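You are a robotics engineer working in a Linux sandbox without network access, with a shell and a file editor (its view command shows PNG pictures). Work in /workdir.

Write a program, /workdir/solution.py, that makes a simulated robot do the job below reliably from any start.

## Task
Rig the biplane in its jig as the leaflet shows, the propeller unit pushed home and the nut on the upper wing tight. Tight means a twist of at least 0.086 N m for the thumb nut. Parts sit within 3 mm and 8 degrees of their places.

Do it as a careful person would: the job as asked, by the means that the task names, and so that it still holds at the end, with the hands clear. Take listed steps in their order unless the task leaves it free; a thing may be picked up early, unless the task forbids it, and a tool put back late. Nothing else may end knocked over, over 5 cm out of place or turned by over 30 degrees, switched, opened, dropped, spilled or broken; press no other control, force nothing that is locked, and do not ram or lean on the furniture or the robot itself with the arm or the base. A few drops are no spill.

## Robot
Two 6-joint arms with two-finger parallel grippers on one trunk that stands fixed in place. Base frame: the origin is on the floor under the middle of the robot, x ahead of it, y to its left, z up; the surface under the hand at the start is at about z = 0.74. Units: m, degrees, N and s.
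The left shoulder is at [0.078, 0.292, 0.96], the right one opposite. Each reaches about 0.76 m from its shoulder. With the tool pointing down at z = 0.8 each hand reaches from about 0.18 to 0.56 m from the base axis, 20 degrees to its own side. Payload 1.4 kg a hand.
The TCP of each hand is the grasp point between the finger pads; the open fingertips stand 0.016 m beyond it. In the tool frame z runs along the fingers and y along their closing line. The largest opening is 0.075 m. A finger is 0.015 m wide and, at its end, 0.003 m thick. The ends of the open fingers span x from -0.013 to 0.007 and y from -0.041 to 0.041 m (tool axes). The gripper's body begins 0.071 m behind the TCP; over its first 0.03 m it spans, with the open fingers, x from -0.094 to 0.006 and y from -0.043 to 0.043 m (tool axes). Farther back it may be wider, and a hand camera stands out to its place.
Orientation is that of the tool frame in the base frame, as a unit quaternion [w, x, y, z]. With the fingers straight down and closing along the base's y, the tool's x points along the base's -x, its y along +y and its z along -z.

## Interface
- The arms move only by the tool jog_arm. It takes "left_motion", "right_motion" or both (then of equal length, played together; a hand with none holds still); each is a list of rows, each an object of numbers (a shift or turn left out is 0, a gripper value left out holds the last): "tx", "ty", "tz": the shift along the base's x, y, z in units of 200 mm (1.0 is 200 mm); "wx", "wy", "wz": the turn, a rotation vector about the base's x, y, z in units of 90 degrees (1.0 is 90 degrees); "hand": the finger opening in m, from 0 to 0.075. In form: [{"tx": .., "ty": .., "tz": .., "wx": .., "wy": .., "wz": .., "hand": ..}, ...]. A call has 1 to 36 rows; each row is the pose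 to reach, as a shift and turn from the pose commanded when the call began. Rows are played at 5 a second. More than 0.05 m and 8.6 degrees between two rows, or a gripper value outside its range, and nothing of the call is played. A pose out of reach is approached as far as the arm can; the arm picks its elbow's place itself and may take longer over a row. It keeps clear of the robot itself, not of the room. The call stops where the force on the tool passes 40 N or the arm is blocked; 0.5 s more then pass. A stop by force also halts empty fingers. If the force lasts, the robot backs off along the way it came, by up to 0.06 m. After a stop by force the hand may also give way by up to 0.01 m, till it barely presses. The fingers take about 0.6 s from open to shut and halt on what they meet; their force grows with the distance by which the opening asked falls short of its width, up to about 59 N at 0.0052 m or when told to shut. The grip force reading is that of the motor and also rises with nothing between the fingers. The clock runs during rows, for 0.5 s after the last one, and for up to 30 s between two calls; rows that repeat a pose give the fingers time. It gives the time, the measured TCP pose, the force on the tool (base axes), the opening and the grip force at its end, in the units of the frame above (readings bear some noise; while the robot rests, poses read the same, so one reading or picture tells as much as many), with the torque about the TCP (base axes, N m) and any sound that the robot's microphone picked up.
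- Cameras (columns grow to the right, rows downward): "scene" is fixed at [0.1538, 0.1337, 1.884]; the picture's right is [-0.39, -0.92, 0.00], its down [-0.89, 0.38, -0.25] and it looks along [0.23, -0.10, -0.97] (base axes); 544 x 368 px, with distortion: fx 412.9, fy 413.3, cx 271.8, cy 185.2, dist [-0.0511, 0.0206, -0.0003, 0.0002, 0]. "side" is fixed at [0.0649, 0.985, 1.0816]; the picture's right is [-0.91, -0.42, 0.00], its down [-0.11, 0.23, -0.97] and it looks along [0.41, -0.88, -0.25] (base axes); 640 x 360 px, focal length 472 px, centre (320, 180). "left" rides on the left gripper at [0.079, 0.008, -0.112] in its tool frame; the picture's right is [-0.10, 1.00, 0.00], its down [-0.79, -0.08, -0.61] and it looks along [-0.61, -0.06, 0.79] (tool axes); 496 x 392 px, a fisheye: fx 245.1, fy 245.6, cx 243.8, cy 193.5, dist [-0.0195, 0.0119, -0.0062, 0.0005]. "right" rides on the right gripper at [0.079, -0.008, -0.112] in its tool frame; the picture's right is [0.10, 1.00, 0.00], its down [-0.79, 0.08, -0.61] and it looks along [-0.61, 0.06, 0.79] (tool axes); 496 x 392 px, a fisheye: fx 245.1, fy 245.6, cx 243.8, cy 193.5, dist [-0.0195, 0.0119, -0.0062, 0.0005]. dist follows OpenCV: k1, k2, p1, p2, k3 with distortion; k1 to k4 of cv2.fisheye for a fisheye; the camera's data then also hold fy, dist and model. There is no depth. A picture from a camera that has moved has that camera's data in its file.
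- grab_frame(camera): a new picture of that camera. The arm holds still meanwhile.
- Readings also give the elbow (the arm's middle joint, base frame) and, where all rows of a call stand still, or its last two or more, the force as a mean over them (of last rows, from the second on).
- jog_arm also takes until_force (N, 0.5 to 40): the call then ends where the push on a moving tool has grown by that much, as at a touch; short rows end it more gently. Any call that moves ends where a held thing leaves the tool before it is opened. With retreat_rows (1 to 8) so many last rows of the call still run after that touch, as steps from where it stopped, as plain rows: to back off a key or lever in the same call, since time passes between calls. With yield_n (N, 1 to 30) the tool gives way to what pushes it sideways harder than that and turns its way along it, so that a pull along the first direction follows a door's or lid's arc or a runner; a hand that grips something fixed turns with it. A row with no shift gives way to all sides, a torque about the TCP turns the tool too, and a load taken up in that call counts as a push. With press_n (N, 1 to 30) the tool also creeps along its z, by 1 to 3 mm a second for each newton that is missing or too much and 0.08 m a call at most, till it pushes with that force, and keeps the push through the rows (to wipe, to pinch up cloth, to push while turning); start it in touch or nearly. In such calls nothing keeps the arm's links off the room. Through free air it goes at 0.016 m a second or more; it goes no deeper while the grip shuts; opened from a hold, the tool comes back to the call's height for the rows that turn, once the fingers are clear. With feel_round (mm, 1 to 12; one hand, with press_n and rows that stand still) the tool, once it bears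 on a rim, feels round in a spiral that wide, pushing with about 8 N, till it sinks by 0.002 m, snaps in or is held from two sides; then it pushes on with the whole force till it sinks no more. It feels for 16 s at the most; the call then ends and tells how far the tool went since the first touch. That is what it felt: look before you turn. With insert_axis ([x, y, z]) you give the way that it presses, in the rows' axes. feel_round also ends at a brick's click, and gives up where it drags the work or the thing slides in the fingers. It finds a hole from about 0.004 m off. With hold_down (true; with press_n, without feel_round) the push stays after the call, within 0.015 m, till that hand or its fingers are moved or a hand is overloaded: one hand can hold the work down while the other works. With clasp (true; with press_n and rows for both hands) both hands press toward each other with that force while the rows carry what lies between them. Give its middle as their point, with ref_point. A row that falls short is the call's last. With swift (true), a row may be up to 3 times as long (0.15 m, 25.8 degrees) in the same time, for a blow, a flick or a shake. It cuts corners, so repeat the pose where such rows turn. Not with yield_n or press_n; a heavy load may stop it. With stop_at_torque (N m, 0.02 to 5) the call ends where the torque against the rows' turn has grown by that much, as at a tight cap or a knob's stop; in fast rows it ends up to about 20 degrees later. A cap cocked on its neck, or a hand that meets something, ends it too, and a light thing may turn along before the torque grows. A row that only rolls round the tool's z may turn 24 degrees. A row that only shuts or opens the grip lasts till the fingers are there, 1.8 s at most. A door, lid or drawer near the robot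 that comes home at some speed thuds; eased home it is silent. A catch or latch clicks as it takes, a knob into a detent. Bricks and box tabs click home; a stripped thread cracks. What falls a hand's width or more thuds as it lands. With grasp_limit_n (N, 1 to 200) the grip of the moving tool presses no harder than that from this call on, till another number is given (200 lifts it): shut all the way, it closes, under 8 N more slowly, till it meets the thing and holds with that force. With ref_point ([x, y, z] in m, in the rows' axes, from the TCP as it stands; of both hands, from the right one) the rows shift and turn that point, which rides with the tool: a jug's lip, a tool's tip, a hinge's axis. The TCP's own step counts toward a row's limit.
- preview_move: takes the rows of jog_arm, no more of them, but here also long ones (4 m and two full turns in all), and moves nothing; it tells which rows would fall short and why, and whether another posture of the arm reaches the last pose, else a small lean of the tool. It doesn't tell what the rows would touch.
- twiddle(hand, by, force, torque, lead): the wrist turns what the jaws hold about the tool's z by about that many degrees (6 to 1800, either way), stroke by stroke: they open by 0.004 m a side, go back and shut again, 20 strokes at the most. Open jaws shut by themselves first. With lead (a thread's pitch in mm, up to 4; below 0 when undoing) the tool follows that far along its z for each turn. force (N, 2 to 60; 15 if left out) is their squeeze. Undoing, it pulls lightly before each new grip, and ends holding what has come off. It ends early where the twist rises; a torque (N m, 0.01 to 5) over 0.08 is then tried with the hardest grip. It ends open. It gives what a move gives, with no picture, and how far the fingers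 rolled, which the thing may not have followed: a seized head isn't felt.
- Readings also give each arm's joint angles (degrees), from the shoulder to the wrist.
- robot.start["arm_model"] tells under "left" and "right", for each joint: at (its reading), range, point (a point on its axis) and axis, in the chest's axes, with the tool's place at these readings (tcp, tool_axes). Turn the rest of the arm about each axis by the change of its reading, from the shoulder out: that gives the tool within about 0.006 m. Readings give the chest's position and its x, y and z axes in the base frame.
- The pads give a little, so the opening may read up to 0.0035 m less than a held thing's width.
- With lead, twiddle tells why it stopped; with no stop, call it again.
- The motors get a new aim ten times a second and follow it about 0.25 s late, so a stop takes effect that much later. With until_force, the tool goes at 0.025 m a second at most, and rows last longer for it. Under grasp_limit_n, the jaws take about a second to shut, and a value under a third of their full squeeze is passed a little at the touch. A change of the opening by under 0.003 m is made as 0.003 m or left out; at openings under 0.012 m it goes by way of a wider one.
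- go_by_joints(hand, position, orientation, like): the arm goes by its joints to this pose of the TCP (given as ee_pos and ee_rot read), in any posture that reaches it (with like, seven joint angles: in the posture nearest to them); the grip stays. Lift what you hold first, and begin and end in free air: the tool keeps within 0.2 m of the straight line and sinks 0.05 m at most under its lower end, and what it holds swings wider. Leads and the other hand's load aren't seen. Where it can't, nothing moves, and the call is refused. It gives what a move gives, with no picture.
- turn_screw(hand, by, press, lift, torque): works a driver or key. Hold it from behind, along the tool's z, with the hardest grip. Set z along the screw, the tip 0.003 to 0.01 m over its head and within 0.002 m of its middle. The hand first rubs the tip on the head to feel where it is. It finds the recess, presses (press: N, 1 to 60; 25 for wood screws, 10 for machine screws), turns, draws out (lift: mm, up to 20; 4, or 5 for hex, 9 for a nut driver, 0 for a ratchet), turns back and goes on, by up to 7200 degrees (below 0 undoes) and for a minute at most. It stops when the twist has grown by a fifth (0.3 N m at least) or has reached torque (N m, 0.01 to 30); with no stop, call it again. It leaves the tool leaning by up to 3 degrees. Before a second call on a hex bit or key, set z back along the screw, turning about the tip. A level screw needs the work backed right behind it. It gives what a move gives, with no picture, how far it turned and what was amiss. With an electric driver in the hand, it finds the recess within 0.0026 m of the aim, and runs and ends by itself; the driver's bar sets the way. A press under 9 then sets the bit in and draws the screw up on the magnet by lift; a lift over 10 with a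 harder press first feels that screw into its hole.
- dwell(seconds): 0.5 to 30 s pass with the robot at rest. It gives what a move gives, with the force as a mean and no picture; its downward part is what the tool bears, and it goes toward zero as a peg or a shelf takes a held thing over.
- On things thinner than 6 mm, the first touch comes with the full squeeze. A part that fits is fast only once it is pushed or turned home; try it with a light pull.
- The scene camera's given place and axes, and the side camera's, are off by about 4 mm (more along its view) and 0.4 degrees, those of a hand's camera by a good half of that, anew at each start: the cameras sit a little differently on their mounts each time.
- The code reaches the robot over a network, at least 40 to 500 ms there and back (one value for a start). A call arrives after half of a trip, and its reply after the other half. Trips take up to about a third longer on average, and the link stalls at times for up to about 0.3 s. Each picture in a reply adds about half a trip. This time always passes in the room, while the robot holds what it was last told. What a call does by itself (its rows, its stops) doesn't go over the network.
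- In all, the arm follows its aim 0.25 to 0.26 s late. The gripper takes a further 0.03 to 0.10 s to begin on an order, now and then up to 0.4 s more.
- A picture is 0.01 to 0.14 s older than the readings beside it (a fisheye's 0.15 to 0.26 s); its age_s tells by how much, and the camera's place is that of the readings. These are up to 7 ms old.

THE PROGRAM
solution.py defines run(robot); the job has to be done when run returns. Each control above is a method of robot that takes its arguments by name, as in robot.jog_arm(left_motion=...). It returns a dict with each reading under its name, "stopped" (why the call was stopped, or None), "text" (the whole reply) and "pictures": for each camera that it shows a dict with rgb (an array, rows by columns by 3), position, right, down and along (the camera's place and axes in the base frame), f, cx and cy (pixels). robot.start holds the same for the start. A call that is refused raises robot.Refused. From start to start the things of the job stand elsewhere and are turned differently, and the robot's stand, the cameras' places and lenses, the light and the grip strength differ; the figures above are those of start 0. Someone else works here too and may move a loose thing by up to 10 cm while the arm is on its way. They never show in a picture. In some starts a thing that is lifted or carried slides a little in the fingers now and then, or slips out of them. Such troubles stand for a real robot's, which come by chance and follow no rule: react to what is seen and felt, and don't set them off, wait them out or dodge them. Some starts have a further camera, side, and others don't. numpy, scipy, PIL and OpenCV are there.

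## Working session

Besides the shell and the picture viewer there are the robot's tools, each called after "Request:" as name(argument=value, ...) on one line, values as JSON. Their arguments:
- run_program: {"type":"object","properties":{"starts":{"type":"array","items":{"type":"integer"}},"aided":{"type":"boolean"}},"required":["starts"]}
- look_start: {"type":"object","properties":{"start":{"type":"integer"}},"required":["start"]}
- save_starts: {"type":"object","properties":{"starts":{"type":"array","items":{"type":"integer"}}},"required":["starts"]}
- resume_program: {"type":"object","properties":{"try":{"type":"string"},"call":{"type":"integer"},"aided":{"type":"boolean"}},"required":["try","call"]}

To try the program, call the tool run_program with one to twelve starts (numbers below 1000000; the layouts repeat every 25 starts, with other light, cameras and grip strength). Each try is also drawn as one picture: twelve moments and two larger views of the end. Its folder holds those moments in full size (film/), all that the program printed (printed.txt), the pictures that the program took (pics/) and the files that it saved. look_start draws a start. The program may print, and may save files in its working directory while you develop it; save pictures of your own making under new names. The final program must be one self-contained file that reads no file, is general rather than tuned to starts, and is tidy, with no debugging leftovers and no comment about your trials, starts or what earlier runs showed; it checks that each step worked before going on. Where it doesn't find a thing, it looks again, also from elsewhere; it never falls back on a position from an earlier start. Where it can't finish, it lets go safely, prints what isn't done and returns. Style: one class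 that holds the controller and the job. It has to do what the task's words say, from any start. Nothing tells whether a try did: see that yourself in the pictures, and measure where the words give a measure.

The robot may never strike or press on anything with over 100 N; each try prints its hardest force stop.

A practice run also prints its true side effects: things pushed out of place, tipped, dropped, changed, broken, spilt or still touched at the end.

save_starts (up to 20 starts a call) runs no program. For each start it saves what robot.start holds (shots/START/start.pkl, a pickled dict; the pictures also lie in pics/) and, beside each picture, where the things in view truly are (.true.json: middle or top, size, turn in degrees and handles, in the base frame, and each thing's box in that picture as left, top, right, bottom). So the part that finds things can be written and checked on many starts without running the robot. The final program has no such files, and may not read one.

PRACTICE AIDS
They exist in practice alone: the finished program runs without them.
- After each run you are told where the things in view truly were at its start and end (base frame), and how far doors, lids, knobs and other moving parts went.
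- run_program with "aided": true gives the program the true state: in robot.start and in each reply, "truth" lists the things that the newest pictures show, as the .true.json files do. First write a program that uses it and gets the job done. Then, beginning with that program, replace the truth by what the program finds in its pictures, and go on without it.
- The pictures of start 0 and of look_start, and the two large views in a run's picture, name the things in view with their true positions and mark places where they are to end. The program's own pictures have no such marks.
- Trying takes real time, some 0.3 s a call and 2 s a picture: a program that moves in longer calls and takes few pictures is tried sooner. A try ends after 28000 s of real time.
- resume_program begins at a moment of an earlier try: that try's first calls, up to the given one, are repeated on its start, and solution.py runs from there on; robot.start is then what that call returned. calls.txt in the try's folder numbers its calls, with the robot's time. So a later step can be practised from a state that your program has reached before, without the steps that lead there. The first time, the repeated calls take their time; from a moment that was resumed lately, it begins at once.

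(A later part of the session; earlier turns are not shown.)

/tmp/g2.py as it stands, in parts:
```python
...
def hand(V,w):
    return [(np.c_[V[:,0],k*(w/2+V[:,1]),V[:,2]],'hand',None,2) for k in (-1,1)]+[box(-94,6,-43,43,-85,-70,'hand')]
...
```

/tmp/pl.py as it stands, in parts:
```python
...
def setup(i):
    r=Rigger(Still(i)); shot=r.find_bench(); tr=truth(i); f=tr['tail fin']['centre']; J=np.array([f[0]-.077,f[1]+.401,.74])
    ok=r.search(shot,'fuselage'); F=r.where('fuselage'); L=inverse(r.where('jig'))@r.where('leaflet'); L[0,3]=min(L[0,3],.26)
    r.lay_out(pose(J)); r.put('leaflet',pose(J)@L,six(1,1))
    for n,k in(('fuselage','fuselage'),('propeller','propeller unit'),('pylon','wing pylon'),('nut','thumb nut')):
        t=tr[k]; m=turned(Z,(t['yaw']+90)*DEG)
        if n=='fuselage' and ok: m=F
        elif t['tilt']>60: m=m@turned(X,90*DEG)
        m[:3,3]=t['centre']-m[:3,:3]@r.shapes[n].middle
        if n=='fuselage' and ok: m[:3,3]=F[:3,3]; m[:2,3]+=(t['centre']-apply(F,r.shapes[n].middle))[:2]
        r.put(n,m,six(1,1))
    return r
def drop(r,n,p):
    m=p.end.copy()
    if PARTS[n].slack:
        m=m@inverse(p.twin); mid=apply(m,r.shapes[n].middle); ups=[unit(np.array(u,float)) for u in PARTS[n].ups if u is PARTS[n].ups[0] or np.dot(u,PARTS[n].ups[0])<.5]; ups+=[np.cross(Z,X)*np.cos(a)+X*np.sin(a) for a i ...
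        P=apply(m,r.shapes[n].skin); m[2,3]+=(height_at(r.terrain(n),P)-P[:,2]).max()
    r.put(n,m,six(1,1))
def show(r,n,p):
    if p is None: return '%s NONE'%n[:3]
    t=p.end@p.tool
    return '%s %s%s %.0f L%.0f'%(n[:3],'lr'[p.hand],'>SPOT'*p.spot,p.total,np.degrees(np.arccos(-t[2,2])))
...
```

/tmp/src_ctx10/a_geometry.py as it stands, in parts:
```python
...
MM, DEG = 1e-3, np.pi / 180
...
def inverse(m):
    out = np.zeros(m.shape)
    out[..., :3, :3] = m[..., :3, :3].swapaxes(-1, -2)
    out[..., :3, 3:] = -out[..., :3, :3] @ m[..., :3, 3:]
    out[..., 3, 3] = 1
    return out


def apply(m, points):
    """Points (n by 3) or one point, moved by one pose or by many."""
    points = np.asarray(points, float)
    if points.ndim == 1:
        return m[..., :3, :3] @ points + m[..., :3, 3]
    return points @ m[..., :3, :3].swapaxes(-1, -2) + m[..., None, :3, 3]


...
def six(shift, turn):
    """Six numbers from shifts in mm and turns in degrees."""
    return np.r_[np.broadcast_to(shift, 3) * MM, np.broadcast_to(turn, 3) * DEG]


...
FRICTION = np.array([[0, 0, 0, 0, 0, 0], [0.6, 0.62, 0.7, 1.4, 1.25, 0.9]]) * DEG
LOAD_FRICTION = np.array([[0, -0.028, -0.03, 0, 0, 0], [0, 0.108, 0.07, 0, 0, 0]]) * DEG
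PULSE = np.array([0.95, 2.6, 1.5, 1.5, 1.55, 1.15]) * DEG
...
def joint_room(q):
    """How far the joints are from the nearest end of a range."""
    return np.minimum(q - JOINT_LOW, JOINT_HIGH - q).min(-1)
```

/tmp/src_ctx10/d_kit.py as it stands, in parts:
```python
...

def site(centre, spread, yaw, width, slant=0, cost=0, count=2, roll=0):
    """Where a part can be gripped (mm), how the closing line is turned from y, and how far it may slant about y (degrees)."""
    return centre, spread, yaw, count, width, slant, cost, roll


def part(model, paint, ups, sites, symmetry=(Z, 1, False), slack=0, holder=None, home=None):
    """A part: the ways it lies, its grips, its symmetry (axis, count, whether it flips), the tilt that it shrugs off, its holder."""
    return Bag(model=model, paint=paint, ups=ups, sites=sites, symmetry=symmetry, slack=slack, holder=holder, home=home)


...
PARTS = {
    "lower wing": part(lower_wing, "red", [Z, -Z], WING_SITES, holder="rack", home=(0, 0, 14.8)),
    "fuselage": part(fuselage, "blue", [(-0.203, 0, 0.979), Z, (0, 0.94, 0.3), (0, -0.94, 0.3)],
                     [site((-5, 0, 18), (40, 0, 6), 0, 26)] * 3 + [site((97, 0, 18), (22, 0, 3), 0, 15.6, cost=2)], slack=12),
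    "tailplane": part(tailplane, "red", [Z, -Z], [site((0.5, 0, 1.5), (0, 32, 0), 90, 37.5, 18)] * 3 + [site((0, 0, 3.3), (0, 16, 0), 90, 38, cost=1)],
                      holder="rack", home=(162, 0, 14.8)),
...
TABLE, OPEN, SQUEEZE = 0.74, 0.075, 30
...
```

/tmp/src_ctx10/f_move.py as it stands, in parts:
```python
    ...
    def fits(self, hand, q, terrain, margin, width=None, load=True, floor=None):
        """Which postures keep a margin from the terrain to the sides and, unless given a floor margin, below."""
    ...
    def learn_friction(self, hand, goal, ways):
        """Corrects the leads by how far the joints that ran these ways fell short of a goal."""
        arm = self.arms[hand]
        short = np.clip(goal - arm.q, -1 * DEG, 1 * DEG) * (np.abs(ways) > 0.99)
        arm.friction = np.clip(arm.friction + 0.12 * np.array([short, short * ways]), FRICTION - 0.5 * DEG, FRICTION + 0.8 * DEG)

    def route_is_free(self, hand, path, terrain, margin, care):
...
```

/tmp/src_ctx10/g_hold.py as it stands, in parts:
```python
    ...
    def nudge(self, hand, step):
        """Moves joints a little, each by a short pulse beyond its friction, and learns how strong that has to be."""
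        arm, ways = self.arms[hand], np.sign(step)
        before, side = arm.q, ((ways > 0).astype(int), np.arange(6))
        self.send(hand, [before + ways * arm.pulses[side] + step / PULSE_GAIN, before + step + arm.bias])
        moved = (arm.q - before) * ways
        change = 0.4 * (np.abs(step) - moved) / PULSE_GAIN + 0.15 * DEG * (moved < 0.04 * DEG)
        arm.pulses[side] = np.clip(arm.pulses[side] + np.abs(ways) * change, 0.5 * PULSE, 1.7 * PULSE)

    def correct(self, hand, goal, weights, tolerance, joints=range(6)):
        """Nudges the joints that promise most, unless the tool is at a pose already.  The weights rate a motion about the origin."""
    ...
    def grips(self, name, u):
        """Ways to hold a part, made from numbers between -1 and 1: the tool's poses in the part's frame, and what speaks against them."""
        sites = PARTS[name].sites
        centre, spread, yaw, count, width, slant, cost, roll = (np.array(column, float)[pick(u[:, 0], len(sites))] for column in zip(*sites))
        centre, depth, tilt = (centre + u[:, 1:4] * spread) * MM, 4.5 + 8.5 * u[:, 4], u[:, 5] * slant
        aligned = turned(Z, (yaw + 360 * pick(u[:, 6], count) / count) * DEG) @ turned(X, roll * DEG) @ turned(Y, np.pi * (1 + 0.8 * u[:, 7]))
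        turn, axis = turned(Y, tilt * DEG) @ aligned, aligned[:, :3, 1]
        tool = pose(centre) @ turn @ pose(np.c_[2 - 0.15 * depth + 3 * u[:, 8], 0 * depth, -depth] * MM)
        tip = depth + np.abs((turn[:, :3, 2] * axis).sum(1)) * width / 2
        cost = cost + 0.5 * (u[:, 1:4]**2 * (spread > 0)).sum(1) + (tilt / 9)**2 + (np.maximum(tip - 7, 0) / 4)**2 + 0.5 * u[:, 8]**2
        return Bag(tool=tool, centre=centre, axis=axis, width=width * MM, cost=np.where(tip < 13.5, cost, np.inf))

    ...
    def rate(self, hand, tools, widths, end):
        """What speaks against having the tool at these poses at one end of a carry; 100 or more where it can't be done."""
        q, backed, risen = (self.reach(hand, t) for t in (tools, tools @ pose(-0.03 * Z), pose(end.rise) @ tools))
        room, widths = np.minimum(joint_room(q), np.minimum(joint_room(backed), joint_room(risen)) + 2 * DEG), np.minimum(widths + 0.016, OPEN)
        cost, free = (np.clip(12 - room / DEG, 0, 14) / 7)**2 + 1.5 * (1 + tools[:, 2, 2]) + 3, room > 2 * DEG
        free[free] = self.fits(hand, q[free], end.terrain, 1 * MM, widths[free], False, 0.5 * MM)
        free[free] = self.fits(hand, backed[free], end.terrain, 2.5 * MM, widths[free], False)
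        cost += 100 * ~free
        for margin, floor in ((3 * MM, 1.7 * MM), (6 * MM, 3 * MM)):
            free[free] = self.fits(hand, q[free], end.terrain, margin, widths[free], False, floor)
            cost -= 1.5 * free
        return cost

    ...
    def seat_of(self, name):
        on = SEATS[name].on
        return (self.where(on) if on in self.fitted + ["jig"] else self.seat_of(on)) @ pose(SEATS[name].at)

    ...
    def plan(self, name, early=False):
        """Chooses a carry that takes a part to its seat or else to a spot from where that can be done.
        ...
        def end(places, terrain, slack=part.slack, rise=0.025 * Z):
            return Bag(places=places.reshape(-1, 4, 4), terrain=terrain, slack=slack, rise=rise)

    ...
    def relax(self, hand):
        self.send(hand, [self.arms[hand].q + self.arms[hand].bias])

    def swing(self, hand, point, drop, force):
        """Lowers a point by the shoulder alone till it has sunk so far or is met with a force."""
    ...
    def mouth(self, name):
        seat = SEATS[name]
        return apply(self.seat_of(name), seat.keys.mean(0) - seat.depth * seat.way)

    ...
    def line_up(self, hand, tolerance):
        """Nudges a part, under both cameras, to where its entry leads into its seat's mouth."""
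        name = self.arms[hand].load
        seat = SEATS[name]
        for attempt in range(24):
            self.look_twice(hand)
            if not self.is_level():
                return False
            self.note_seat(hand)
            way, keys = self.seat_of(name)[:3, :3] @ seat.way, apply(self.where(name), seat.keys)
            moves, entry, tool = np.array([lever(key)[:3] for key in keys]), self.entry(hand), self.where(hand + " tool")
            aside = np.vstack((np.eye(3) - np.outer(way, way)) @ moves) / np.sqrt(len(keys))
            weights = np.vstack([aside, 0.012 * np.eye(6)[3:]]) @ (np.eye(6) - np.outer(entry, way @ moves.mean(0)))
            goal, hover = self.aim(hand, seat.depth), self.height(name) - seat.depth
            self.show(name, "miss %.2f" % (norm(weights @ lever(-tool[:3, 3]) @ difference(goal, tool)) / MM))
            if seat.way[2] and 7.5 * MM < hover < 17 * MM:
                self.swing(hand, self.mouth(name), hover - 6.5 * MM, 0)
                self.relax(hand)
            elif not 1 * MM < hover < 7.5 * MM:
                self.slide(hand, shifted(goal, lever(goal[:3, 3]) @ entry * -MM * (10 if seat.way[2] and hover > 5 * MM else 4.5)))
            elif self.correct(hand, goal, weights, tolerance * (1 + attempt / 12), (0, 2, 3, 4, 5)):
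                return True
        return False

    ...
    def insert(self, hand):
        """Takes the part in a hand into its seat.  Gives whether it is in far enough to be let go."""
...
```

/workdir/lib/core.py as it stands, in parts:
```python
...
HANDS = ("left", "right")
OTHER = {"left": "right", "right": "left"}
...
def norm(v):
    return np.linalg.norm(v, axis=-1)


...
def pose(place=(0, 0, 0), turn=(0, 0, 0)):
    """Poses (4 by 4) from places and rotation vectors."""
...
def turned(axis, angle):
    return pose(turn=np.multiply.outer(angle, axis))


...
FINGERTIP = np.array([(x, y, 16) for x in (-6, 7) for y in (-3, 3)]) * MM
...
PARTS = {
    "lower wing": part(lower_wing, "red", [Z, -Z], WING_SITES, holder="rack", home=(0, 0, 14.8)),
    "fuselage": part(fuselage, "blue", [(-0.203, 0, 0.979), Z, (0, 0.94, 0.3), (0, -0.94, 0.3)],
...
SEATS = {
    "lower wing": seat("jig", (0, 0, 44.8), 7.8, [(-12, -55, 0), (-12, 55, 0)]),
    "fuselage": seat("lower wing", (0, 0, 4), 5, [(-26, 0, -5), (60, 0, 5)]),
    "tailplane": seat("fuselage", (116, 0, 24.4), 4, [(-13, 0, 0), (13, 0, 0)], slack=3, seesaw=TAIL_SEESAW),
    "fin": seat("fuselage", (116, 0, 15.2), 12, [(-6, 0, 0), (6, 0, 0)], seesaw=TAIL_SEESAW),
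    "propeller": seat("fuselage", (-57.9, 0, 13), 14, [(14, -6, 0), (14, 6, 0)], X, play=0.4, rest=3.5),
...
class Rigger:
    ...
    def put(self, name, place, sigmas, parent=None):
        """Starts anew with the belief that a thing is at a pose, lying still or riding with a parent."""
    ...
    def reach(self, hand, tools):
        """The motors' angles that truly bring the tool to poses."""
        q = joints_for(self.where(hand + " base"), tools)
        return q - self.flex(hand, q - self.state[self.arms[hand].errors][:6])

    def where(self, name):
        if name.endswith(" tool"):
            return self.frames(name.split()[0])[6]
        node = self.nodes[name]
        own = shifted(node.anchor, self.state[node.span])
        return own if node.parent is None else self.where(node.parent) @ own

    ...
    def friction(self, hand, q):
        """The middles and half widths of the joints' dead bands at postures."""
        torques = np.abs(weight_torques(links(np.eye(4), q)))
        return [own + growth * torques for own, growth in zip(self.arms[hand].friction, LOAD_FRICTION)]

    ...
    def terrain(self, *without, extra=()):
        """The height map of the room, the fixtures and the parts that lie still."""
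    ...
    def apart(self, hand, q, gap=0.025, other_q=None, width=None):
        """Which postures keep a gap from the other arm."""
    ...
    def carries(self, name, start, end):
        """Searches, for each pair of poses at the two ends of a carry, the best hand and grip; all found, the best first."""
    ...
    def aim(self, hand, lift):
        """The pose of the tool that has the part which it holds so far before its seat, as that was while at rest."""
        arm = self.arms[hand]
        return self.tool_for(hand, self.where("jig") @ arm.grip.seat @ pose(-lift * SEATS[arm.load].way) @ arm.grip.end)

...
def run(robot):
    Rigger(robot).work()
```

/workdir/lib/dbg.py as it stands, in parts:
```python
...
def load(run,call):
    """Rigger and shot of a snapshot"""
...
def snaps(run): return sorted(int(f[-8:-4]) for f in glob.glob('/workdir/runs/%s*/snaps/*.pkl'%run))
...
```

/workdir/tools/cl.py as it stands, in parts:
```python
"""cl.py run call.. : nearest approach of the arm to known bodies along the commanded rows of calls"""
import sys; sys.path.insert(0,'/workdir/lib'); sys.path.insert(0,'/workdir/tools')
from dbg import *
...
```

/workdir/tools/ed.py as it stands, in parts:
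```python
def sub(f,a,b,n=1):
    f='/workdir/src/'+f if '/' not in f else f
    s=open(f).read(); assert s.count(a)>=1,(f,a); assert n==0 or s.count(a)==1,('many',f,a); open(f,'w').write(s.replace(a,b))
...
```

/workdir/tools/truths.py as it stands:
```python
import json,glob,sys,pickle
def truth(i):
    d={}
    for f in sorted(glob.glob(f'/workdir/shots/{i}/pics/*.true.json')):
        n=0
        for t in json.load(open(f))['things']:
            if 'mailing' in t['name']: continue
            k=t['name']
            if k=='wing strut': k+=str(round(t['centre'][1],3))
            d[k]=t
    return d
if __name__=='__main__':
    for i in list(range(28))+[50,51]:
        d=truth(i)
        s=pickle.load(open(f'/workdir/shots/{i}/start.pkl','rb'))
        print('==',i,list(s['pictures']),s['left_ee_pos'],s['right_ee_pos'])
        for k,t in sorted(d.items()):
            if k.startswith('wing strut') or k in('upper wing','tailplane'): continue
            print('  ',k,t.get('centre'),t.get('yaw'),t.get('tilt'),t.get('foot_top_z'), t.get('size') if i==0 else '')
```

```bash
cd /workdir; cp -r src /tmp/src_ctx11; cat > /tmp/e1.py <<'E'
import sys; sys.path.insert(0,'/workdir/tools')
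from ed import *
# creep
sub('src/g_hold.py','''        arm.pulses[side] = np.clip(arm.pulses[side] + np.abs(ways) * change, 0.5 * PULSE, 1.7 * PULSE)
''','''        arm.pulses[side] = np.clip(arm.pulses[side] + np.abs(ways) * change, 0.5 * PULSE, 1.7 * PULSE)
        self.learn_creep(hand, (arm.q - before) * (step == 0))
''')
sub('src/f_move.py','''        arm.friction = np.clip(arm.friction + 0.12 * np.array([short, short * ways]), FRICTION - 0.5 * DEG, FRICTION + 0.8 * DEG)
''','''        arm.friction = np.clip(arm.friction + 0.12 * np.array([short, short * ways]), *FRICTION_RANGE)

    def learn_creep(self, hand, creep):
        """Shifts the middles of the dead bands against the creep of joints that were to stay still."""
        arm = self.arms[hand]
        arm.friction[0] -= 0.7 * np.clip(creep - np.clip(creep, -0.15 * DEG, 0.15 * DEG), -0.5 * DEG, 0.5 * DEG)
        arm.friction = np.clip(arm.friction, *FRICTION_RANGE)
        arm.bias, arm.band = self.friction(hand, arm.q)
''')
sub('src/a_geometry.py','''LOAD_FRICTION =''','''FRICTION_RANGE = FRICTION + np.array([[[-1.2], [-0.5]], [[1.2], [0.8]]]) * DEG
LOAD_FRICTION =''')
sub('src/g_hold.py','''                self.swing(hand, self.mouth(name), hover - 6.5 * MM, 0)
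                self.relax(hand)
''','''                before = self.arms[hand].q
                self.swing(hand, self.mouth(name), hover - 6.5 * MM, 0)
                self.relax(hand)
                self.learn_creep(hand, (self.arms[hand].q - before) * np.eye(6)[2])
''')
# closed jaws
sub('src/g_hold.py','''        room, widths = np.minimum(joint_room(q), np.minimum(joint_room(backed), joint_room(risen)) + 2 * DEG), np.minimum(widths + 0.016, OPEN)
        cost, free = (np.clip(12 - room / DEG, 0, 14) / 7)**2 + 1.5 * (1 + tools[:, 2, 2]) + 3, room > 2 * DEG
        free[free] = self.fits(hand, q[free], end.terrain, 1 * MM, widths[free], False, 0.5 * MM)
''','''        room = np.minimum(joint_room(q), np.minimum(joint_room(backed), joint_room(risen)) + 2 * DEG)
        cost, free = (np.clip(12 - room / DEG, 0, 14) / 7)**2 + 1.5 * (1 + tools[:, 2, 2]) + 3, room > 2 * DEG
        for extra in (0, 0.016):
            widths = np.minimum(widths + extra, OPEN)
            free[free] = self.fits(hand, q[free], end.terrain, 1 * MM, widths[free], False, 0.5 * MM)
''')
sub('src/d_kit.py','''[site((0.5, 0, 1.5), (0, 32, 0), 90, 37.5, 18)] * 3 + [site((0, 0, 3.3), (0, 16, 0), 90, 38, cost=1)]''','''[site((0, 0, 1.5), (0, 16, 0), 90, 38, 18)] * 3 + [site((0, 0, 3.3), (0, 14, 0), 90, 38, cost=1)]''')
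E
python3 /tmp/e1.py; python3 build.py; export OMP_NUM_THREADS=1 OPENBLAS_NUM_THREADS=1
cat > tools/pl2.py <<'E'
"""pl2.py part[,part] layouts... : plans for some parts only, the earlier ones taken as fitted"""
import sys; sys.path.insert(0,'/workdir/tools')
from pl import *
names=sys.argv[1].replace('_',' ').split(',')
for i in map(int,sys.argv[2:]):
    r=setup(i); t=time.time(); o=[]
    for n in PARTS:
        if n in names:
          for k in range(3):
            p=r.plan(n); o.append(show(r,n,p)+('' if p is None else ' y%.0f d%.0f'%(p.centre[1]/MM,apply(inverse(p.tool),p.centre)[2]/MM)))
            if p is None or not p.spot: break
            drop(r,n,p)
        r.put(n,r.seat_of(n),six(1,1)); r.fitted.append(n)
    print(i,np.round(r.where('jig')[:2,3],3),'|'.join(o),'%.0fs'%(time.time()-t),flush=True)
E
(python3 tools/pl2.py tailplane,propeller $(seq 0 12) > /tmp/p1.txt 2>&1 &  python3 tools/pl2.py tailplane,propeller $(seq 13 24) > /tmp/p2.txt 2>&1; wait); cat /tmp/p1.txt /tmp/p2.txt
```

```text
0 [0.47 0.12] tai l 10 L31 y-16 d11|pro r 3 L35 y0 d9 9s
1 [0.41 0.01] tai l 5 L29 y14 d12|pro r 3 L29 y0 d10 6s
2 [ 0.47 -0.09] tai l>SPOT 9 L1 y-5 d8|tai r 7 L51 y-15 d12|pro r 3 L27 y0 d9 10s
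3 [0.47 0.12] tai l 10 L31 y-16 d11|pro r 3 L30 y0 d9 9s
4 [ 0.41 -0.09] tai l 6 L48 y16 d12|pro r 3 L23 y0 d9 6s
5 [0.41 0.12] tai l 6 L6 y10 d13|pro r 3 L29 y0 d9 7s
6 [0.47 0.01] tai l 10 L49 y-16 d11|pro r 3 L30 y0 d9 9s
7 [ 0.41 -0.09] tai l 6 L47 y16 d12|pro r 3 L20 y0 d11 7s
8 [0.47 0.01] tai l>SPOT 11 L10 y8 d9|tai l 9 L39 y14 d13|pro r 3 L28 y0 d9 15s
9 [ 0.47 -0.04] tai l>SPOT 9 L7 y8 d7|tai r 6 L52 y-16 d11|pro r 3 L27 y0 d9 12s
10 [0.41 0.07] tai l 6 L21 y13 d12|pro r 3 L29 y0 d10 6s
11 [0.41 0.01] tai l 5 L29 y14 d13|pro r 3 L28 y0 d8 6s
12 [ 0.47 -0.04] tai l 10 L53 y15 d12|pro r 3 L33 y0 d9 9s
13 [0.47 0.01] tai l 11 L48 y-16 d11|pro r 3 L29 y0 d10 8s
14 [ 0.47 -0.04] tai l>SPOT 9 L4 y-5 d9|tai r 6 L51 y-15 d13|pro r 3 L36 y0 d8 12s
15 [0.47 0.07] tai l>SPOT 9 L23 y6 d11|tai l 6 L36 y13 d13|pro r 3 L25 y0 d10 12s
16 [ 0.52 -0.04] tai l>SPOT 44 L6 y-6 d11|tai l>SPOT 42 L1 y-0 d9|tai l>SPOT 42 L2 y2 d9|pro r 3 L26 y0 d8 18s
17 [0.47 0.01] tai l>SPOT 12 L8 y3 d9|tai l 7 L49 y16 d12|pro r 3 L30 y0 d8 10s
18 [0.41 0.12] tai l 6 L8 y13 d12|pro r 3 L27 y0 d10 7s
19 [0.41 0.07] tai l 6 L23 y14 d13|pro r 3 L23 y0 d10 7s
20 [ 0.47 -0.09] tai l>SPOT 8 L3 y-14 d9|tai r 6 L47 y-16 d13|pro r 3 L27 y0 d8 12s
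21 [ 0.47 -0.09] tai l>SPOT 9 L2 y-0 d9|tai r 5 L49 y-16 d12|pro r 3 L29 y0 d9 11s
22 [ 0.47 -0.04] tai l 9 L59 y-16 d11|pro r 3 L22 y0 d9 8s
23 [ 0.47 -0.09] tai l>SPOT 9 L8 y8 d10|tai r 6 L55 y16 d11|pro r 3 L31 y0 d10 12s
24 [0.47 0.12] tai l 10 L30 y-16 d11|pro r 3 L34 y0 d9 9s
```

```bash
cd /workdir; grep -n "FINGERTIP\b" src/*.py | head -3 | cut -c1-200; grep -n -A6 "^FINGER_FACES" src/*.py | cut -c1-220; sed -n '/^def jig/,/^def leaflet/p' src/b_models.py; sed -n '/^def wing/,/^def tailplane/p' src/b_models.py; sed -n '/^def pylon/,/^def jig/p' src/b_models.py | head -30
```

```text
src/b_models.py:186:FINGERTIP = np.array([(x, y, 16) for x in (-6, 7) for y in (-3, 3)]) * MM
src/g_hold.py:318:        tips = apply(tools, FINGERTIP)
src/g_nut.py:50:        log("stroke %d twist %.3f" % (squeeze, twist), "width %.1f" % (arm.width / MM), "nut", self.gaps("nut")[0] / MM, "tip", apply(inverse(seat) @ self.where(hand + " tool"), FINGER
src/b_models.py:185:FINGER_FACES = [((0.5, 0, 16), Z, 35)] + [((-2, k * 4.2, 8), (0, k * 0.985, 0.17), 7) for k in BOTH]
src/b_models.py-186-FINGERTIP = np.array([(x, y, 16) for x in (-6, 7) for y in (-3, 3)]) * MM
src/b_models.py-187-FINGER_RIMS = [[(-6, 0.2, 14), (-13.6, 0.2, 5.4), (-17.8, 0.1, 0), (-46, 2.4, -27.2)],
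src/b_models.py-188-               [(6.6, 24.5, -53.2), (6.4, 11.2, -21.1), (5.9, 7.3, -9.2), (6.7, 2.5, 13.9)]]
src/b_models.py-189-
src/b_models.py-190-
src/b_models.py-191-def robot_pieces():
def jig():
    plate, top, post, thick, wide, notch, ears = 8.6, 44.8, 80, 3, 16, 58.4, 63.5
    solids = [box(-68, 135.7, -110, 110, 0, plate, "mdf"),
              box(post - thick, post + thick, -wide, wide, plate, notch, "mdf", "burnt", 0)]
    for k in BOTH:
        solids += [box(-24, 24, k * 50, k * 60, plate, top, "mdf", "burnt", 1),
                   rod(-12, k * 55, 1.8, top, 52.6, "steel"),
                   prism([(k * 5.9, notch), (k * wide, notch), (k * wide, ears), (k * 10.3, ears)], post - thick, post + thick, "mdf", "burnt", 0)]
        solids += [mark(ring(0, 26.8, 9.1, 14), k * y, "burnt", 1) for y in (50, 60)]
        solids += [mark(ring(x, k * 100, 3.6, 8), plate, "steel") for x in (-58, 126)]
    return solids


def rack():
    x0, x1, plate = -32.8, 201.3, 4.9
    return [box(x0, x1, -69.8, 69.8, 0, plate, "grey")] + [box(x0, x1, k * 32, k * 40, plate, 14.7, "grey") for k in BOTH]


def stand():
    plate, x0, x1, wide, top = 4.7, -26.8, -18.8, 22, 43.6
    solids = [box(-90.8, 79.1, -46, 46, 0, plate, "grey"), box(x0, x1, -wide, wide, plate, top, "grey"),
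              box(54.1, 60, -16, 16, plate, 58.4, "grey")]
    for k in BOTH:
        solids += [box(x0, x1, k * 13.9, k * wide, top, 50.6, "grey"), mark(ring(-10.9, k * 32.1, 3.2, 8), plate, "steel")]
    return solids


def tray():
    plate = 5
    return [box(-154.8, 44.7, -67.7, 67.7, 0, plate, "grey"), box(-15, 15, -56, 56, plate, 15.5, "grey"),
            box(-133.8, -115.8, -8.8, 8.8, plate, 19.6, "grey"), box(-113.8, -104, -4.8, 4.8, plate, 24.7, "grey")]


def leaflet():
def wing(paint):
    return prism(mirrored([(-26, 128), (-20, 137), (-6, 140), (14, 138), (26, 130)]), 0, 4, paint)


def lower_wing():
    top, middle, span, long, inner, socket, slot, wide = 4, -2, 96, 11.5, 8.2, 11, 2, 5
    solids = [wing("red")]
    for k in BOTH:
        solids += [box(-22, 22, k * 14.7, k * 17.1, top, 8.8, "burnt"), mark(oblong(-12, k * 55, 2.2, 2.2), top, "hole")]
        for j in BOTH:
            solids += [box(middle - long, middle + long, k * span + j * slot, k * span + j * wide, top, socket, "burnt"),
                       box(middle + j * inner, middle + j * long, k * span - slot, k * span + slot, top, socket, "birch", "burnt")]
    return solids


def upper_wing():
    top = 4
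    solids = [wing("cream")]
    for k in BOTH:
        solids += [mark(oblong(k * 9, 0, 2.2, 2.2), top, "hole"), mark(oblong(2, k * 96, 8.4, 1.9), top, "hole"),
                   mark([(-24, k * 48.5), (-24, k * 59.8), (24.3, k * 79.5), (24.3, k * 68)], top, "red")]
    return solids


def tailplane():
def pylon():
    top = 22
    return [prism([(i * x, j * y) for x, y in ((17, 4.4), (16, 6)) for i in BOTH for j in BOTH], 0, top, "birch")] + [
        mark(oblong(k * 9, 0, 2.3, 2.3), z, "hole") for k in BOTH for z in (0, top)]


def nut():
    neck, top = 3.5, 12.8
    return [rod(0, 0, 9.9, neck, top, "yellow", n=20), rod(0, 0, 6.5, 0, neck, "yellow", n=12)] + [mark(ring(0, 0, 2.1, 8), z, "hole") for z in (0, top)]


def finger(k, *corners):
    """A piece of a finger from corners (x, inner y, outer y, z)."""
    return hull([(x, k * y, z) for x, inner, outer, z in corners for y in (inner, outer)], "robot")


# Where shut fingers can push: a place (mm), its normal and how far (degrees) that may be from the push.
FINGER_FACES = [((0.5, 0, 16), Z, 35)] + [((-2, k * 4.2, 8), (0, k * 0.985, 0.17), 7) for k in BOTH]
FINGERTIP = np.array([(x, y, 16) for x in (-6, 7) for y in (-3, 3)]) * MM
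FINGER_RIMS = [[(-6, 0.2, 14), (-13.6, 0.2, 5.4), (-17.8, 0.1, 0), (-46, 2.4, -27.2)],
               [(6.6, 24.5, -53.2), (6.4, 11.2, -21.1), (5.9, 7.3, -9.2), (6.7, 2.5, 13.9)]]


def robot_pieces():
    """Each piece of an arm: its link (6 is the tool), its jaw, the spacing of its skin, its solids."""
    pieces = []
    for k in BOTH:
        pieces += [(6, k, 2.5, [finger(k, (7, 0, 3, 16), (-6, 0, 3, 16), (7, 0, 5.8, 0), (-18.5, 0, 5, 0))]),
                   (6, k, 6, [finger(k, (7, 0, 5.8, 0), (-18.5, 0, 5, 0), (7, 0, 14.5, -28), (-48, 2, 11, -28))]),
                   (6, k, 14, [finger(k, (8, 0, 14.5, -28), (-48, 2, 11, -28), (8, 6, 27, -56), (-94, 6, 22, -42), (-94, 6, 33, -66), (0, 6, 30, -66))])]
```

```bash
cd /workdir; cat /tmp/g.py; python3 /tmp/g.py 2>&1 | cut -c1-200 | tail -40
```

```text
import sys,re; sys.path.insert(0,'/workdir/lib')
from dbg import *
for s in (102,103,104,105,106,107,111,114,116,122,123,124):
    run='042_start%d'%s; S=snaps(run); L=open(glob.glob('/workdir/runs/%s*'%run)[0]+'/log.txt').read()
    for m in re.finditer(r'\[(\d+)\] plan tailplane (\w+) (spot)? ?([\d.]+).*?\[(\d+)\] take tailplane (\w+) width ([\d.]+)',L,re.S):
        if m[3]: continue
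        c=int(m[5]); h=m[2]; k=[x for x in S if x<c][-1]; r,_=load(run,k)
        T=inverse(r.where('tailplane'))@r.where(h+' tool'); tips=[apply(T,np.array([[x,y,16] for x in (-6,7)])*MM)/MM for y in (-19,19)]
        tips.sort(key=lambda t:t[0,0]); J=r.where('jig')[:3,3]
        print(s,c,h[0],m[4],m[6][0],m[7],'J',J[:2].round(2),'dir',T[:3,2].round(2),'lead tip yz',tips[0][:,1:].round().ravel(),'trail',tips[1][:,1:].round().ravel(),'q',(r.arms[h].q/DEG).round())
102 478 r 2.9 F 53.8 J [ 0.47 -0.07] dir [ 0.02  0.76 -0.65] lead tip yz [-17.   4. -26.  -6.] trail [-18.   5. -26.  -5.] q [ 51.  61. -19.   6.  30. -29.]
103 211 l 3.4 T 35.5 J [0.47 0.12] dir [ 0.08 -0.31 -0.95] lead tip yz [30. -8. 18. -4.] trail [30. -5. 18. -1.] q [ 37.  46.   6.  48. -18. -49.]
104 204 l 5.7 T 37.0 J [ 0.42 -0.08] dir [-0.02 -0.73 -0.69] lead tip yz [ 9.  4. 18. -5.] trail [ 9.  3. 17. -6.] q [  5.  54. -10.  51. -47.  96.]
105 202 l 4.9 T 37.0 J [0.44 0.11] dir [ 0.01 -0.17 -0.99] lead tip yz [13. -0. 26. -3.] trail [13. -0. 26. -2.] q [ 16.  53. -15.  52.  -9. 105.]
106 220 r 3.7 F 54.0 J [0.47 0.02] dir [ 0.05  0.79 -0.61] lead tip yz [-20.   2. -28.  -9.] trail [-20.   4. -28.  -6.] q [ 59.  76. -46.   9.  19. -20.]
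107 267 l 6.1 T 36.9 J [ 0.41 -0.08] dir [-0.   -0.82 -0.57] lead tip yz [-24.   7. -17.  -4.] trail [-24.   6. -17.  -4.] q [  2.  59. -15.  53. -55. 100.]
107 450 r 3.6 T 35.7 J [ 0.41 -0.08] dir [-0.02  0.5  -0.87] lead tip yz [-17.   0. -28.  -6.] trail [-17.  -0. -28.  -7.] q [ 57.  66. -37.  35.  18. -26.]
111 203 l 4.9 T 36.7 J [0.42 0.02] dir [-0.01 -0.61 -0.79] lead tip yz [12.  2. 22. -6.] trail [12.  2. 22. -6.] q [ 13.  61. -27.  69. -35. 105.]
114 202 r 3.4 T 35.3 J [ 0.48 -0.03] dir [ 0.08  0.7  -0.7 ] lead tip yz [-18.  -1. -27. -11.] trail [-18.   2. -27.  -7.] q [ 55.  70. -38.  20.  24. -27.]
116 204 r 5.4 T 34.2 J [ 0.51 -0.04] dir [ 0.1   0.83 -0.55] lead tip yz [-20.   1. -28. -10.] trail [-20.   7. -28.  -3.] q [ 54.  66. -22. -13.  20. -28.]
122 225 r 3.0 F 53.6 J [ 0.46 -0.04] dir [ 0.04  0.71 -0.71] lead tip yz [-15.   4. -24.  -5.] trail [-15.   6. -24.  -3.] q [ 56.  71. -41.  17.  21. -24.]
122 238 l 4.1 F 52.9 J [ 0.46 -0.04] dir [ 0.09 -0.6  -0.8 ] lead tip yz [ 32. -10.  21.  -2.] trail [32. -6. 21.  2.] q [ 22.  47.   9.  47. -23. -56.]
122 274 r 3.5 F 53.3 J [ 0.46 -0.04] dir [-0.01  0.79 -0.61] lead tip yz [-14.   7. -21.  -4.] trail [-13.   6. -21.  -4.] q [ 53.  71. -39.  13.  35. -29.]
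122 311 r 2.6 F 53.6 J [ 0.46 -0.04] dir [ 0.01  0.73 -0.69] lead tip yz [-15.   4. -24.  -5.] trail [-15.   5. -24.  -5.] q [ 55.  71. -40.  16.  25. -24.]
122 361 r 4.0 F 53.6 J [ 0.46 -0.04] dir [ 0.01  0.8  -0.61] lead tip yz [-16.   4. -24.  -7.] trail [-16.   4. -24.  -6.] q [ 53.  68. -30.   5.  32. -26.]
122 406 r 1.9 T 35.6 J [ 0.46 -0.04] dir [ 0.06  0.74 -0.67] lead tip yz [ 38.  -1.  30. -10.] trail [38.  2. 29. -7.] q [ 59.  74. -45.  13.  18. -20.]
122 769 l 1.9 F 53.6 J [ 0.46 -0.04] dir [ 0.01 -0.85 -0.53] lead tip yz [31.  9. 38. -2.] trail [31. 10. 38. -1.] q [-18.  69. -46.  40. -56.  55.]
122 783 l 2.0 T 34.9 J [ 0.46 -0.04] dir [ 0.04 -0.83 -0.56] lead tip yz [ 19.  -2.  26. -12.] trail [ 20.   1.  27. -10.] q [-20.  68. -43.  36. -49.  55.]
122 967 l 3.3 T 35.6 J [ 0.46 -0.04] dir [ 0.08 -0.76 -0.65] lead tip yz [18.  1. 27. -9.] trail [18.  5. 27. -5.] q [ 16.  32.  37.  27. -47. 102.]
123 226 r 1.6 T 35.8 J [ 0.46 -0.08] dir [ 0.07  0.52 -0.85] lead tip yz [-18.  -5. -29. -11.] trail [-18.  -2. -29.  -8.] q [ 57.  68. -40.  32.  15. -32.]
124 220 l 2.4 T 35.7 J [0.46 0.11] dir [ 0.08 -0.06 -0.99] lead tip yz [30. -6. 17. -5.] trail [30. -3. 17. -2.] q [ 31.  35.  22.  30.  -3. -58.]
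```

```bash
cd /workdir; cat > /tmp/e2.py <<'E'
import sys; sys.path.insert(0,'/workdir/tools')
from ed import *
sub('src/d_kit.py','''def site(centre, spread, yaw, width, slant=0, cost=0, count=2, roll=0):
    """Where a part can be gripped (mm), how the closing line is turned from y, and how far it may slant about y (degrees)."""
    return centre, spread, yaw, count, width, slant, cost, roll''','''def site(centre, spread, yaw, width, slant=0, cost=0, count=2, roll=0, swept=False):
    """Where a part can be gripped (mm), how the closing line is turned from y, how far it may slant about y (degrees),
    and whether the front edge is swept back, so that the finger there has to reach right past it."""
    return centre, spread, yaw, count, width, slant, cost, roll, swept''')
sub('src/d_kit.py','''[site((0, 0, 1.5), (0, 16, 0), 90, 38, 18)] * 3 + [site((0, 0, 3.3), (0, 14, 0), 90, 38, cost=1)],''','''[site((0, 0, 1.5), (0, 16, 0), 90, 38, 18), site((0.5, 0, 1.5), (0, 32, 0), 90, 37.5, 18, 2, swept=True)] * 2
                      + [site((0, 0, 3.3), (0, 14, 0), 90, 38, cost=1)],''')
sub('src/g_hold.py','slant, cost, roll = (','slant, cost, roll, swept = (')
sub('src/g_hold.py','''        return Bag(tool=tool, centre=centre, axis=axis, width=width * MM, cost=np.where(tip < 13.5, cost, np.inf))''','''        corners = apply(tool, FINGERTIP * [1, 6, 1])
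        short = swept * ((corners[..., 0] < 0) & (corners[..., 2] > 0.7 * MM)).any(1)
        return Bag(tool=tool, centre=centre, axis=axis, width=width * MM, cost=np.where((tip < 13.5) & (short == 0), cost, np.inf))''')
E
python3 /tmp/e2.py; python3 build.py; export OMP_NUM_THREADS=1 OPENBLAS_NUM_THREADS=1
(python3 tools/pl2.py tailplane 16 0 2 6 8 9 12 > /tmp/p1.txt 2>&1 &  python3 tools/pl2.py tailplane 16 13 14 15 17 22 23 > /tmp/p2.txt 2>&1; wait); cat /tmp/p1.txt /tmp/p2.txt
```

```text
16 [ 0.52 -0.04] tai l>SPOT 44 L6 y4 d11|tai l>SPOT 43 L3 y-4 d9|tai l>SPOT 42 L1 y-13 d9 13s
0 [0.47 0.12] tai l>SPOT 9 L1 y3 d9|tai l 5 L9 y26 d11 8s
2 [ 0.47 -0.09] tai l>SPOT 9 L3 y2 d6|tai r 7 L43 y-16 d12 8s
6 [0.47 0.01] tai l 11 L50 y-16 d10 4s
8 [0.47 0.01] tai l>SPOT 9 L6 y10 d9|tai l 6 L24 y28 d9 7s
9 [ 0.47 -0.04] tai l>SPOT 9 L17 y-4 d7|tai r 5 L40 y-31 d6 8s
12 [ 0.47 -0.04] tai l>SPOT 9 L14 y-2 d9|tai r 5 L40 y-30 d7 7s
16 [ 0.52 -0.04] tai l>SPOT 44 L6 y4 d11|tai l>SPOT 43 L3 y-4 d9|tai l>SPOT 42 L1 y-13 d9 13s
13 [0.47 0.01] tai l 10 L45 y16 d12 4s
14 [ 0.47 -0.04] tai l>SPOT 9 L7 y-3 d10|tai r 8 L56 y16 d8 12s
15 [0.47 0.07] tai l>SPOT 11 L4 y3 d8|tai l 6 L33 y14 d12 9s
17 [0.47 0.01] tai l 10 L50 y-15 d12 5s
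22 [ 0.47 -0.04] tai l>SPOT 9 L6 y2 d8|tai r 4 L44 y-27 d10 8s
23 [ 0.47 -0.09] tai l>SPOT 9 L2 y2 d9|tai r 6 L51 y-16 d11 8s
```

```bash
cd /workdir; export OMP_NUM_THREADS=1 OPENBLAS_NUM_THREADS=1; cat > /tmp/t16.py <<'E'
import sys; sys.path.insert(0,'/workdir/tools')
from pl import *
r=setup(16); n='tailplane'
for m in ('lower wing','fuselage'): r.put(m,r.seat_of(m),six(1,1)); r.fitted.append(m)
T=r.terrain(n); goal=r.seat_of(n)
def end(p,slack=0,rise=.025*Z): return Bag(places=p.reshape(-1,4,4),terrain=T,slack=slack,rise=rise)
last=end(goal,3,.016*Z)
def rep(tag,c):
    print(tag,len(c.cost))
    for i in range(0,min(len(c.cost),40),10):
        t=c.tool[i]; k=apply(t,FINGERTIP*[1,6,1])/MM
        print('  ',HANDS[c.hand[i]],'%.1f'%c.cost[i],'y %.0f'%(c.centre[i,1]/MM),'dir',t[:3,2],'lead z',k[k[:,0]<0,2],'rear z',k[k[:,0]>0,2],r.reach(HANDS[c.hand[i]],c.end[i]@t)/DEG)
rep('seat',r.carries(n,last,last))
for x in (-18,-10,30): rep('rack %d'%x,r.carries(n,end(r.where('rack')@pose(np.array([x,0,14.8])*MM)),last))
E
python3 /tmp/t16.py
```

```text
seat 4175
   right 6.6 y -32 dir [ 0.07  0.94 -0.35] lead z [ -0.85 -12.74] rear z [ 6.72 -5.16] [  8.84  72.23 -45.87  29.75  66.24 -68.46]
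   right 6.7 y -32 dir [ 0.09  0.91 -0.41] lead z [ -1.47 -13.  ] rear z [ 6.06 -5.48] [  9.66  71.74 -47.59  33.99  61.94 -69.89]
   right 6.7 y -32 dir [ 0.08  0.92 -0.37] lead z [ -1.68 -13.42] rear z [ 5.89 -5.85] [  9.15  72.   -46.47  31.48  64.39 -69.16]
   right 6.8 y -32 dir [ 0.08  0.93 -0.36] lead z [ -1.65 -13.43] rear z [ 6.07 -5.72] [  9.03  71.87 -45.73  30.37  65.03 -68.97]
rack -18 20
   right 14.8 y -26 dir [ 0.13  0.73 -0.68] lead z [ 0.35 -8.94] rear z [ 6.92 -2.37] [ 14.31  69.74 -53.06  44.3   43.76 -70.15]
   right 16.5 y -26 dir [ 0.12  0.73 -0.67] lead z [ 0.39 -9.  ] rear z [ 6.8  -2.58] [ 14.1   69.74 -52.75  43.88  44.55 -70.1 ]
rack -10 0
rack 30 0
```

```bash
cd /workdir; export OMP_NUM_THREADS=1 OPENBLAS_NUM_THREADS=1; sed -i 's/for x in (-18,-10,30)/for x in (-21,-23,-25)/' /tmp/t16.py; python3 /tmp/t16.py | tail -15
```

```text
rack -21 1843
   right 10.5 y -25 dir [ 0.11  0.83 -0.55] lead z [  0.14 -10.39] rear z [ 7.45 -3.08] [ 12.45  69.73 -48.86  37.87  52.08 -68.26]
   right 10.6 y -24 dir [ 0.12  0.82 -0.56] lead z [  0.02 -10.38] rear z [ 7.51 -2.89] [ 12.77  69.33 -48.51  37.86  50.9  -68.26]
   right 10.7 y -24 dir [ 0.12  0.82 -0.55] lead z [  0.3  -10.18] rear z [ 7.96 -2.52] [ 12.62  69.39 -48.37  37.63  51.68 -68.77]
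   right 10.8 y -25 dir [ 0.12  0.81 -0.58] lead z [ -0.15 -10.46] rear z [ 6.9  -3.41] [ 12.85  70.4  -51.23  40.48  50.17 -68.34]
rack -23 2566
   right 10.4 y -23 dir [ 0.12  0.83 -0.55] lead z [  0.1  -10.42] rear z [ 7.62 -2.91] [ 12.82  68.86 -47.25  36.64  51.13 -68.71]
   right 10.7 y -24 dir [ 0.12  0.83 -0.55] lead z [  0.32 -10.21] rear z [ 8.09 -2.44] [ 12.59  69.02 -47.58  37.11  51.45 -68.8 ]
   right 10.8 y -22 dir [ 0.12  0.82 -0.56] lead z [  0.24 -10.19] rear z [ 7.64 -2.8 ] [ 13.1   69.19 -48.72  38.36  49.98 -68.93]
   right 10.8 y -24 dir [ 0.11  0.83 -0.55] lead z [  0.12 -10.43] rear z [ 7.08 -3.47] [ 12.69  71.21 -52.45  41.11  51.27 -68.71]
rack -25 2414
   right 10.6 y -26 dir [ 0.12  0.83 -0.54] lead z [  0.24 -10.31] rear z [ 8.1  -2.45] [ 12.43  70.06 -49.66  39.05  52.13 -70.18]
   right 10.7 y -24 dir [ 0.12  0.83 -0.54] lead z [  0.57 -10.  ] rear z [ 8.17 -2.4 ] [ 12.62  68.34 -46.02  35.52  51.51 -68.21]
   right 10.7 y -27 dir [ 0.12  0.82 -0.55] lead z [  0.08 -10.39] rear z [ 7.83 -2.65] [ 12.38  70.27 -50.5   40.26  51.53 -70.5 ]
   right 10.8 y -24 dir [ 0.13  0.82 -0.56] lead z [  0.2 -10.2] rear z [ 8.44 -1.96] [ 12.85  69.17 -48.27  38.07  50.87 -70.07]
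```

```bash
cd /workdir; export OMP_NUM_THREADS=1 OPENBLAS_NUM_THREADS=1; grep -H "\] guard [01] " runs/042*/log.txt | cut -c10-50 | tr '\n' ' '; cat > /tmp/gd.py <<'E'
import sys; sys.path.insert(0,'/workdir/lib')
from dbg import *
def test(run,call,name):
    S=snaps(run); self,_=load(run,max(s for s in S if s<=call)); other=next(h for h in HANDS if self.arms[h].load); hand=OTHER[other]
    n, seat, terrain = 40000, SEATS[name], self.terrain()
    pivot, patches = seat.seesaw[0], self.rng.choice(seat.seesaw[1:].reshape(-1, 2, 3), n)
    spots, leans = self.rng.uniform(patches[:, 0], patches[:, 1]), np.c_[self.rng.uniform(-75, 75, (n, 2)), np.zeros(n)] * DEG
    tools = pose(turn=leans) @ turned(Z, self.rng.uniform(-np.pi, np.pi, n)) @ turned(Y, np.pi)
    tips = apply(tools, FINGERTIP)
    tools[:, :3, 3] = spots - tips[np.arange(n), tips[..., 2].argmin(1)] + 1.3 * MM * Z
    places = self.where(seat.on) @ tools
    q, above, high = (self.reach(hand, pose(lift * Z) @ places) for lift in (0, 0.003, 0.025))
    k = np.flatnonzero((np.minimum(joint_room(q), joint_room(high)) > 5 * DEG) & (norm(leans) < 78 * DEG)); o=[len(k)]
    k = k[self.fits(hand, above[k], terrain, 5 * MM, 0, floor=2 * MM)]; o.append(len(k))
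    for gap in (0.018,0.012,0.007):
      f=k; oo=[]
      for postures, other_q in ((q, None), (high, None), (q, self.reach(other, self.aim(other, 0)))):
        f = f[self.apart(hand, postures[f], gap, other_q, 0)]; oo.append(len(f))
      o.append(oo)
    print(run[-3:],name,other,o,'J',self.where('jig')[:2,3],'dir',self.where(other+' tool')[:3,2],'cam',self.where(other+' tool')[:3,0],spots[f].mean(0)/MM if len(f) else '')
for a in sys.argv[1:]:
    s,c,n=a.split(':'); test('042_start'+s,int(c),n.replace('_',' '))
E
python3 /tmp/gd.py 103:301:fin 124:317:fin 103:864:left_strut 104:616:left_strut 107:717:left_strut 114:540:left_strut 123:524:left_strut 124:622:left_strut 122:789:tailplane
```

```text
start103/log.txt:[301] guard 0 [] [] start103/log.txt:[361] guard 1 [1.5] [9.4 start103/log.txt:[864] guard 0 [] [] start103/log.txt:[1078] guard 0 [] [] start104/log.txt:[616] guard 0 [] [] start105/log.txt:[287] guard 1 [1.67] [6. start107/log.txt:[717] guard 0 [] [] start114/log.txt:[540] guard 0 [] [] start123/log.txt:[523] guard 1 [2.05] [10 start124/log.txt:[317] guard 0 [] [] start124/log.txt:[377] guard 1 [1.44] [8. start124/log.txt:[622] guard 0 [] [] 103 fin right [9827, 2171, [9, 0, 0], [27, 4, 4], [50, 11, 11]] J [0.47 0.12] dir [ 0.85  0.01 -0.52] cam [-0.52 -0.01 -0.85] [29.21  0.7  28.  ]
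124 fin right [10146, 2332, [4, 0, 0], [14, 3, 3], [28, 6, 6]] J [0.46 0.11] dir [ 0.86  0.02 -0.51] cam [-0.51 -0.02 -0.86] [29.23  1.74 28.  ]
103 left strut right [9424, 2523, [0, 0, 0], [0, 0, 0], [0, 0, 0]] J [0.47 0.12] dir [ 0.93  0.02 -0.37] cam [-0.37  0.01 -0.93] 
104 left strut right [7471, 1452, [4, 0, 0], [10, 2, 1], [20, 8, 8]] J [ 0.42 -0.08] dir [ 0.13  0.01 -0.99] cam [-0.99 -0.01 -0.13] [-16.38 -47.51  18.  ]
107 left strut right [6965, 1279, [4, 0, 0], [13, 1, 1], [25, 2, 2]] J [ 0.41 -0.08] dir [ 0.07  0.01 -1.  ] cam [-1.   -0.02 -0.07] [-39.77  -2.75  32.  ]
114 left strut right [6889, 1851, [13, 0, 0], [33, 6, 6], [56, 15, 14]] J [ 0.48 -0.03] dir [ 0.41  0.01 -0.91] cam [-0.91 -0.02 -0.41] [-34.03  -8.76  30.  ]
123 left strut right [6318, 1555, [25, 1, 1], [43, 11, 9], [80, 19, 19]] J [ 0.46 -0.08] dir [ 0.23  0.   -0.97] cam [-0.97  0.01 -0.23] [-25.74 -29.45  24.63]
124 left strut right [9643, 2437, [0, 0, 0], [0, 0, 0], [0, 0, 0]] J [0.46 0.11] dir [ 0.93  0.02 -0.37] cam [-0.37 -0.01 -0.93] 
122 tailplane left [9294, 0, [0, 0, 0], [0, 0, 0], [0, 0, 0]] J [ 0.46 -0.04] dir [ 0.04 -0.83 -0.56] cam [ 0.05  0.56 -0.83] 
```

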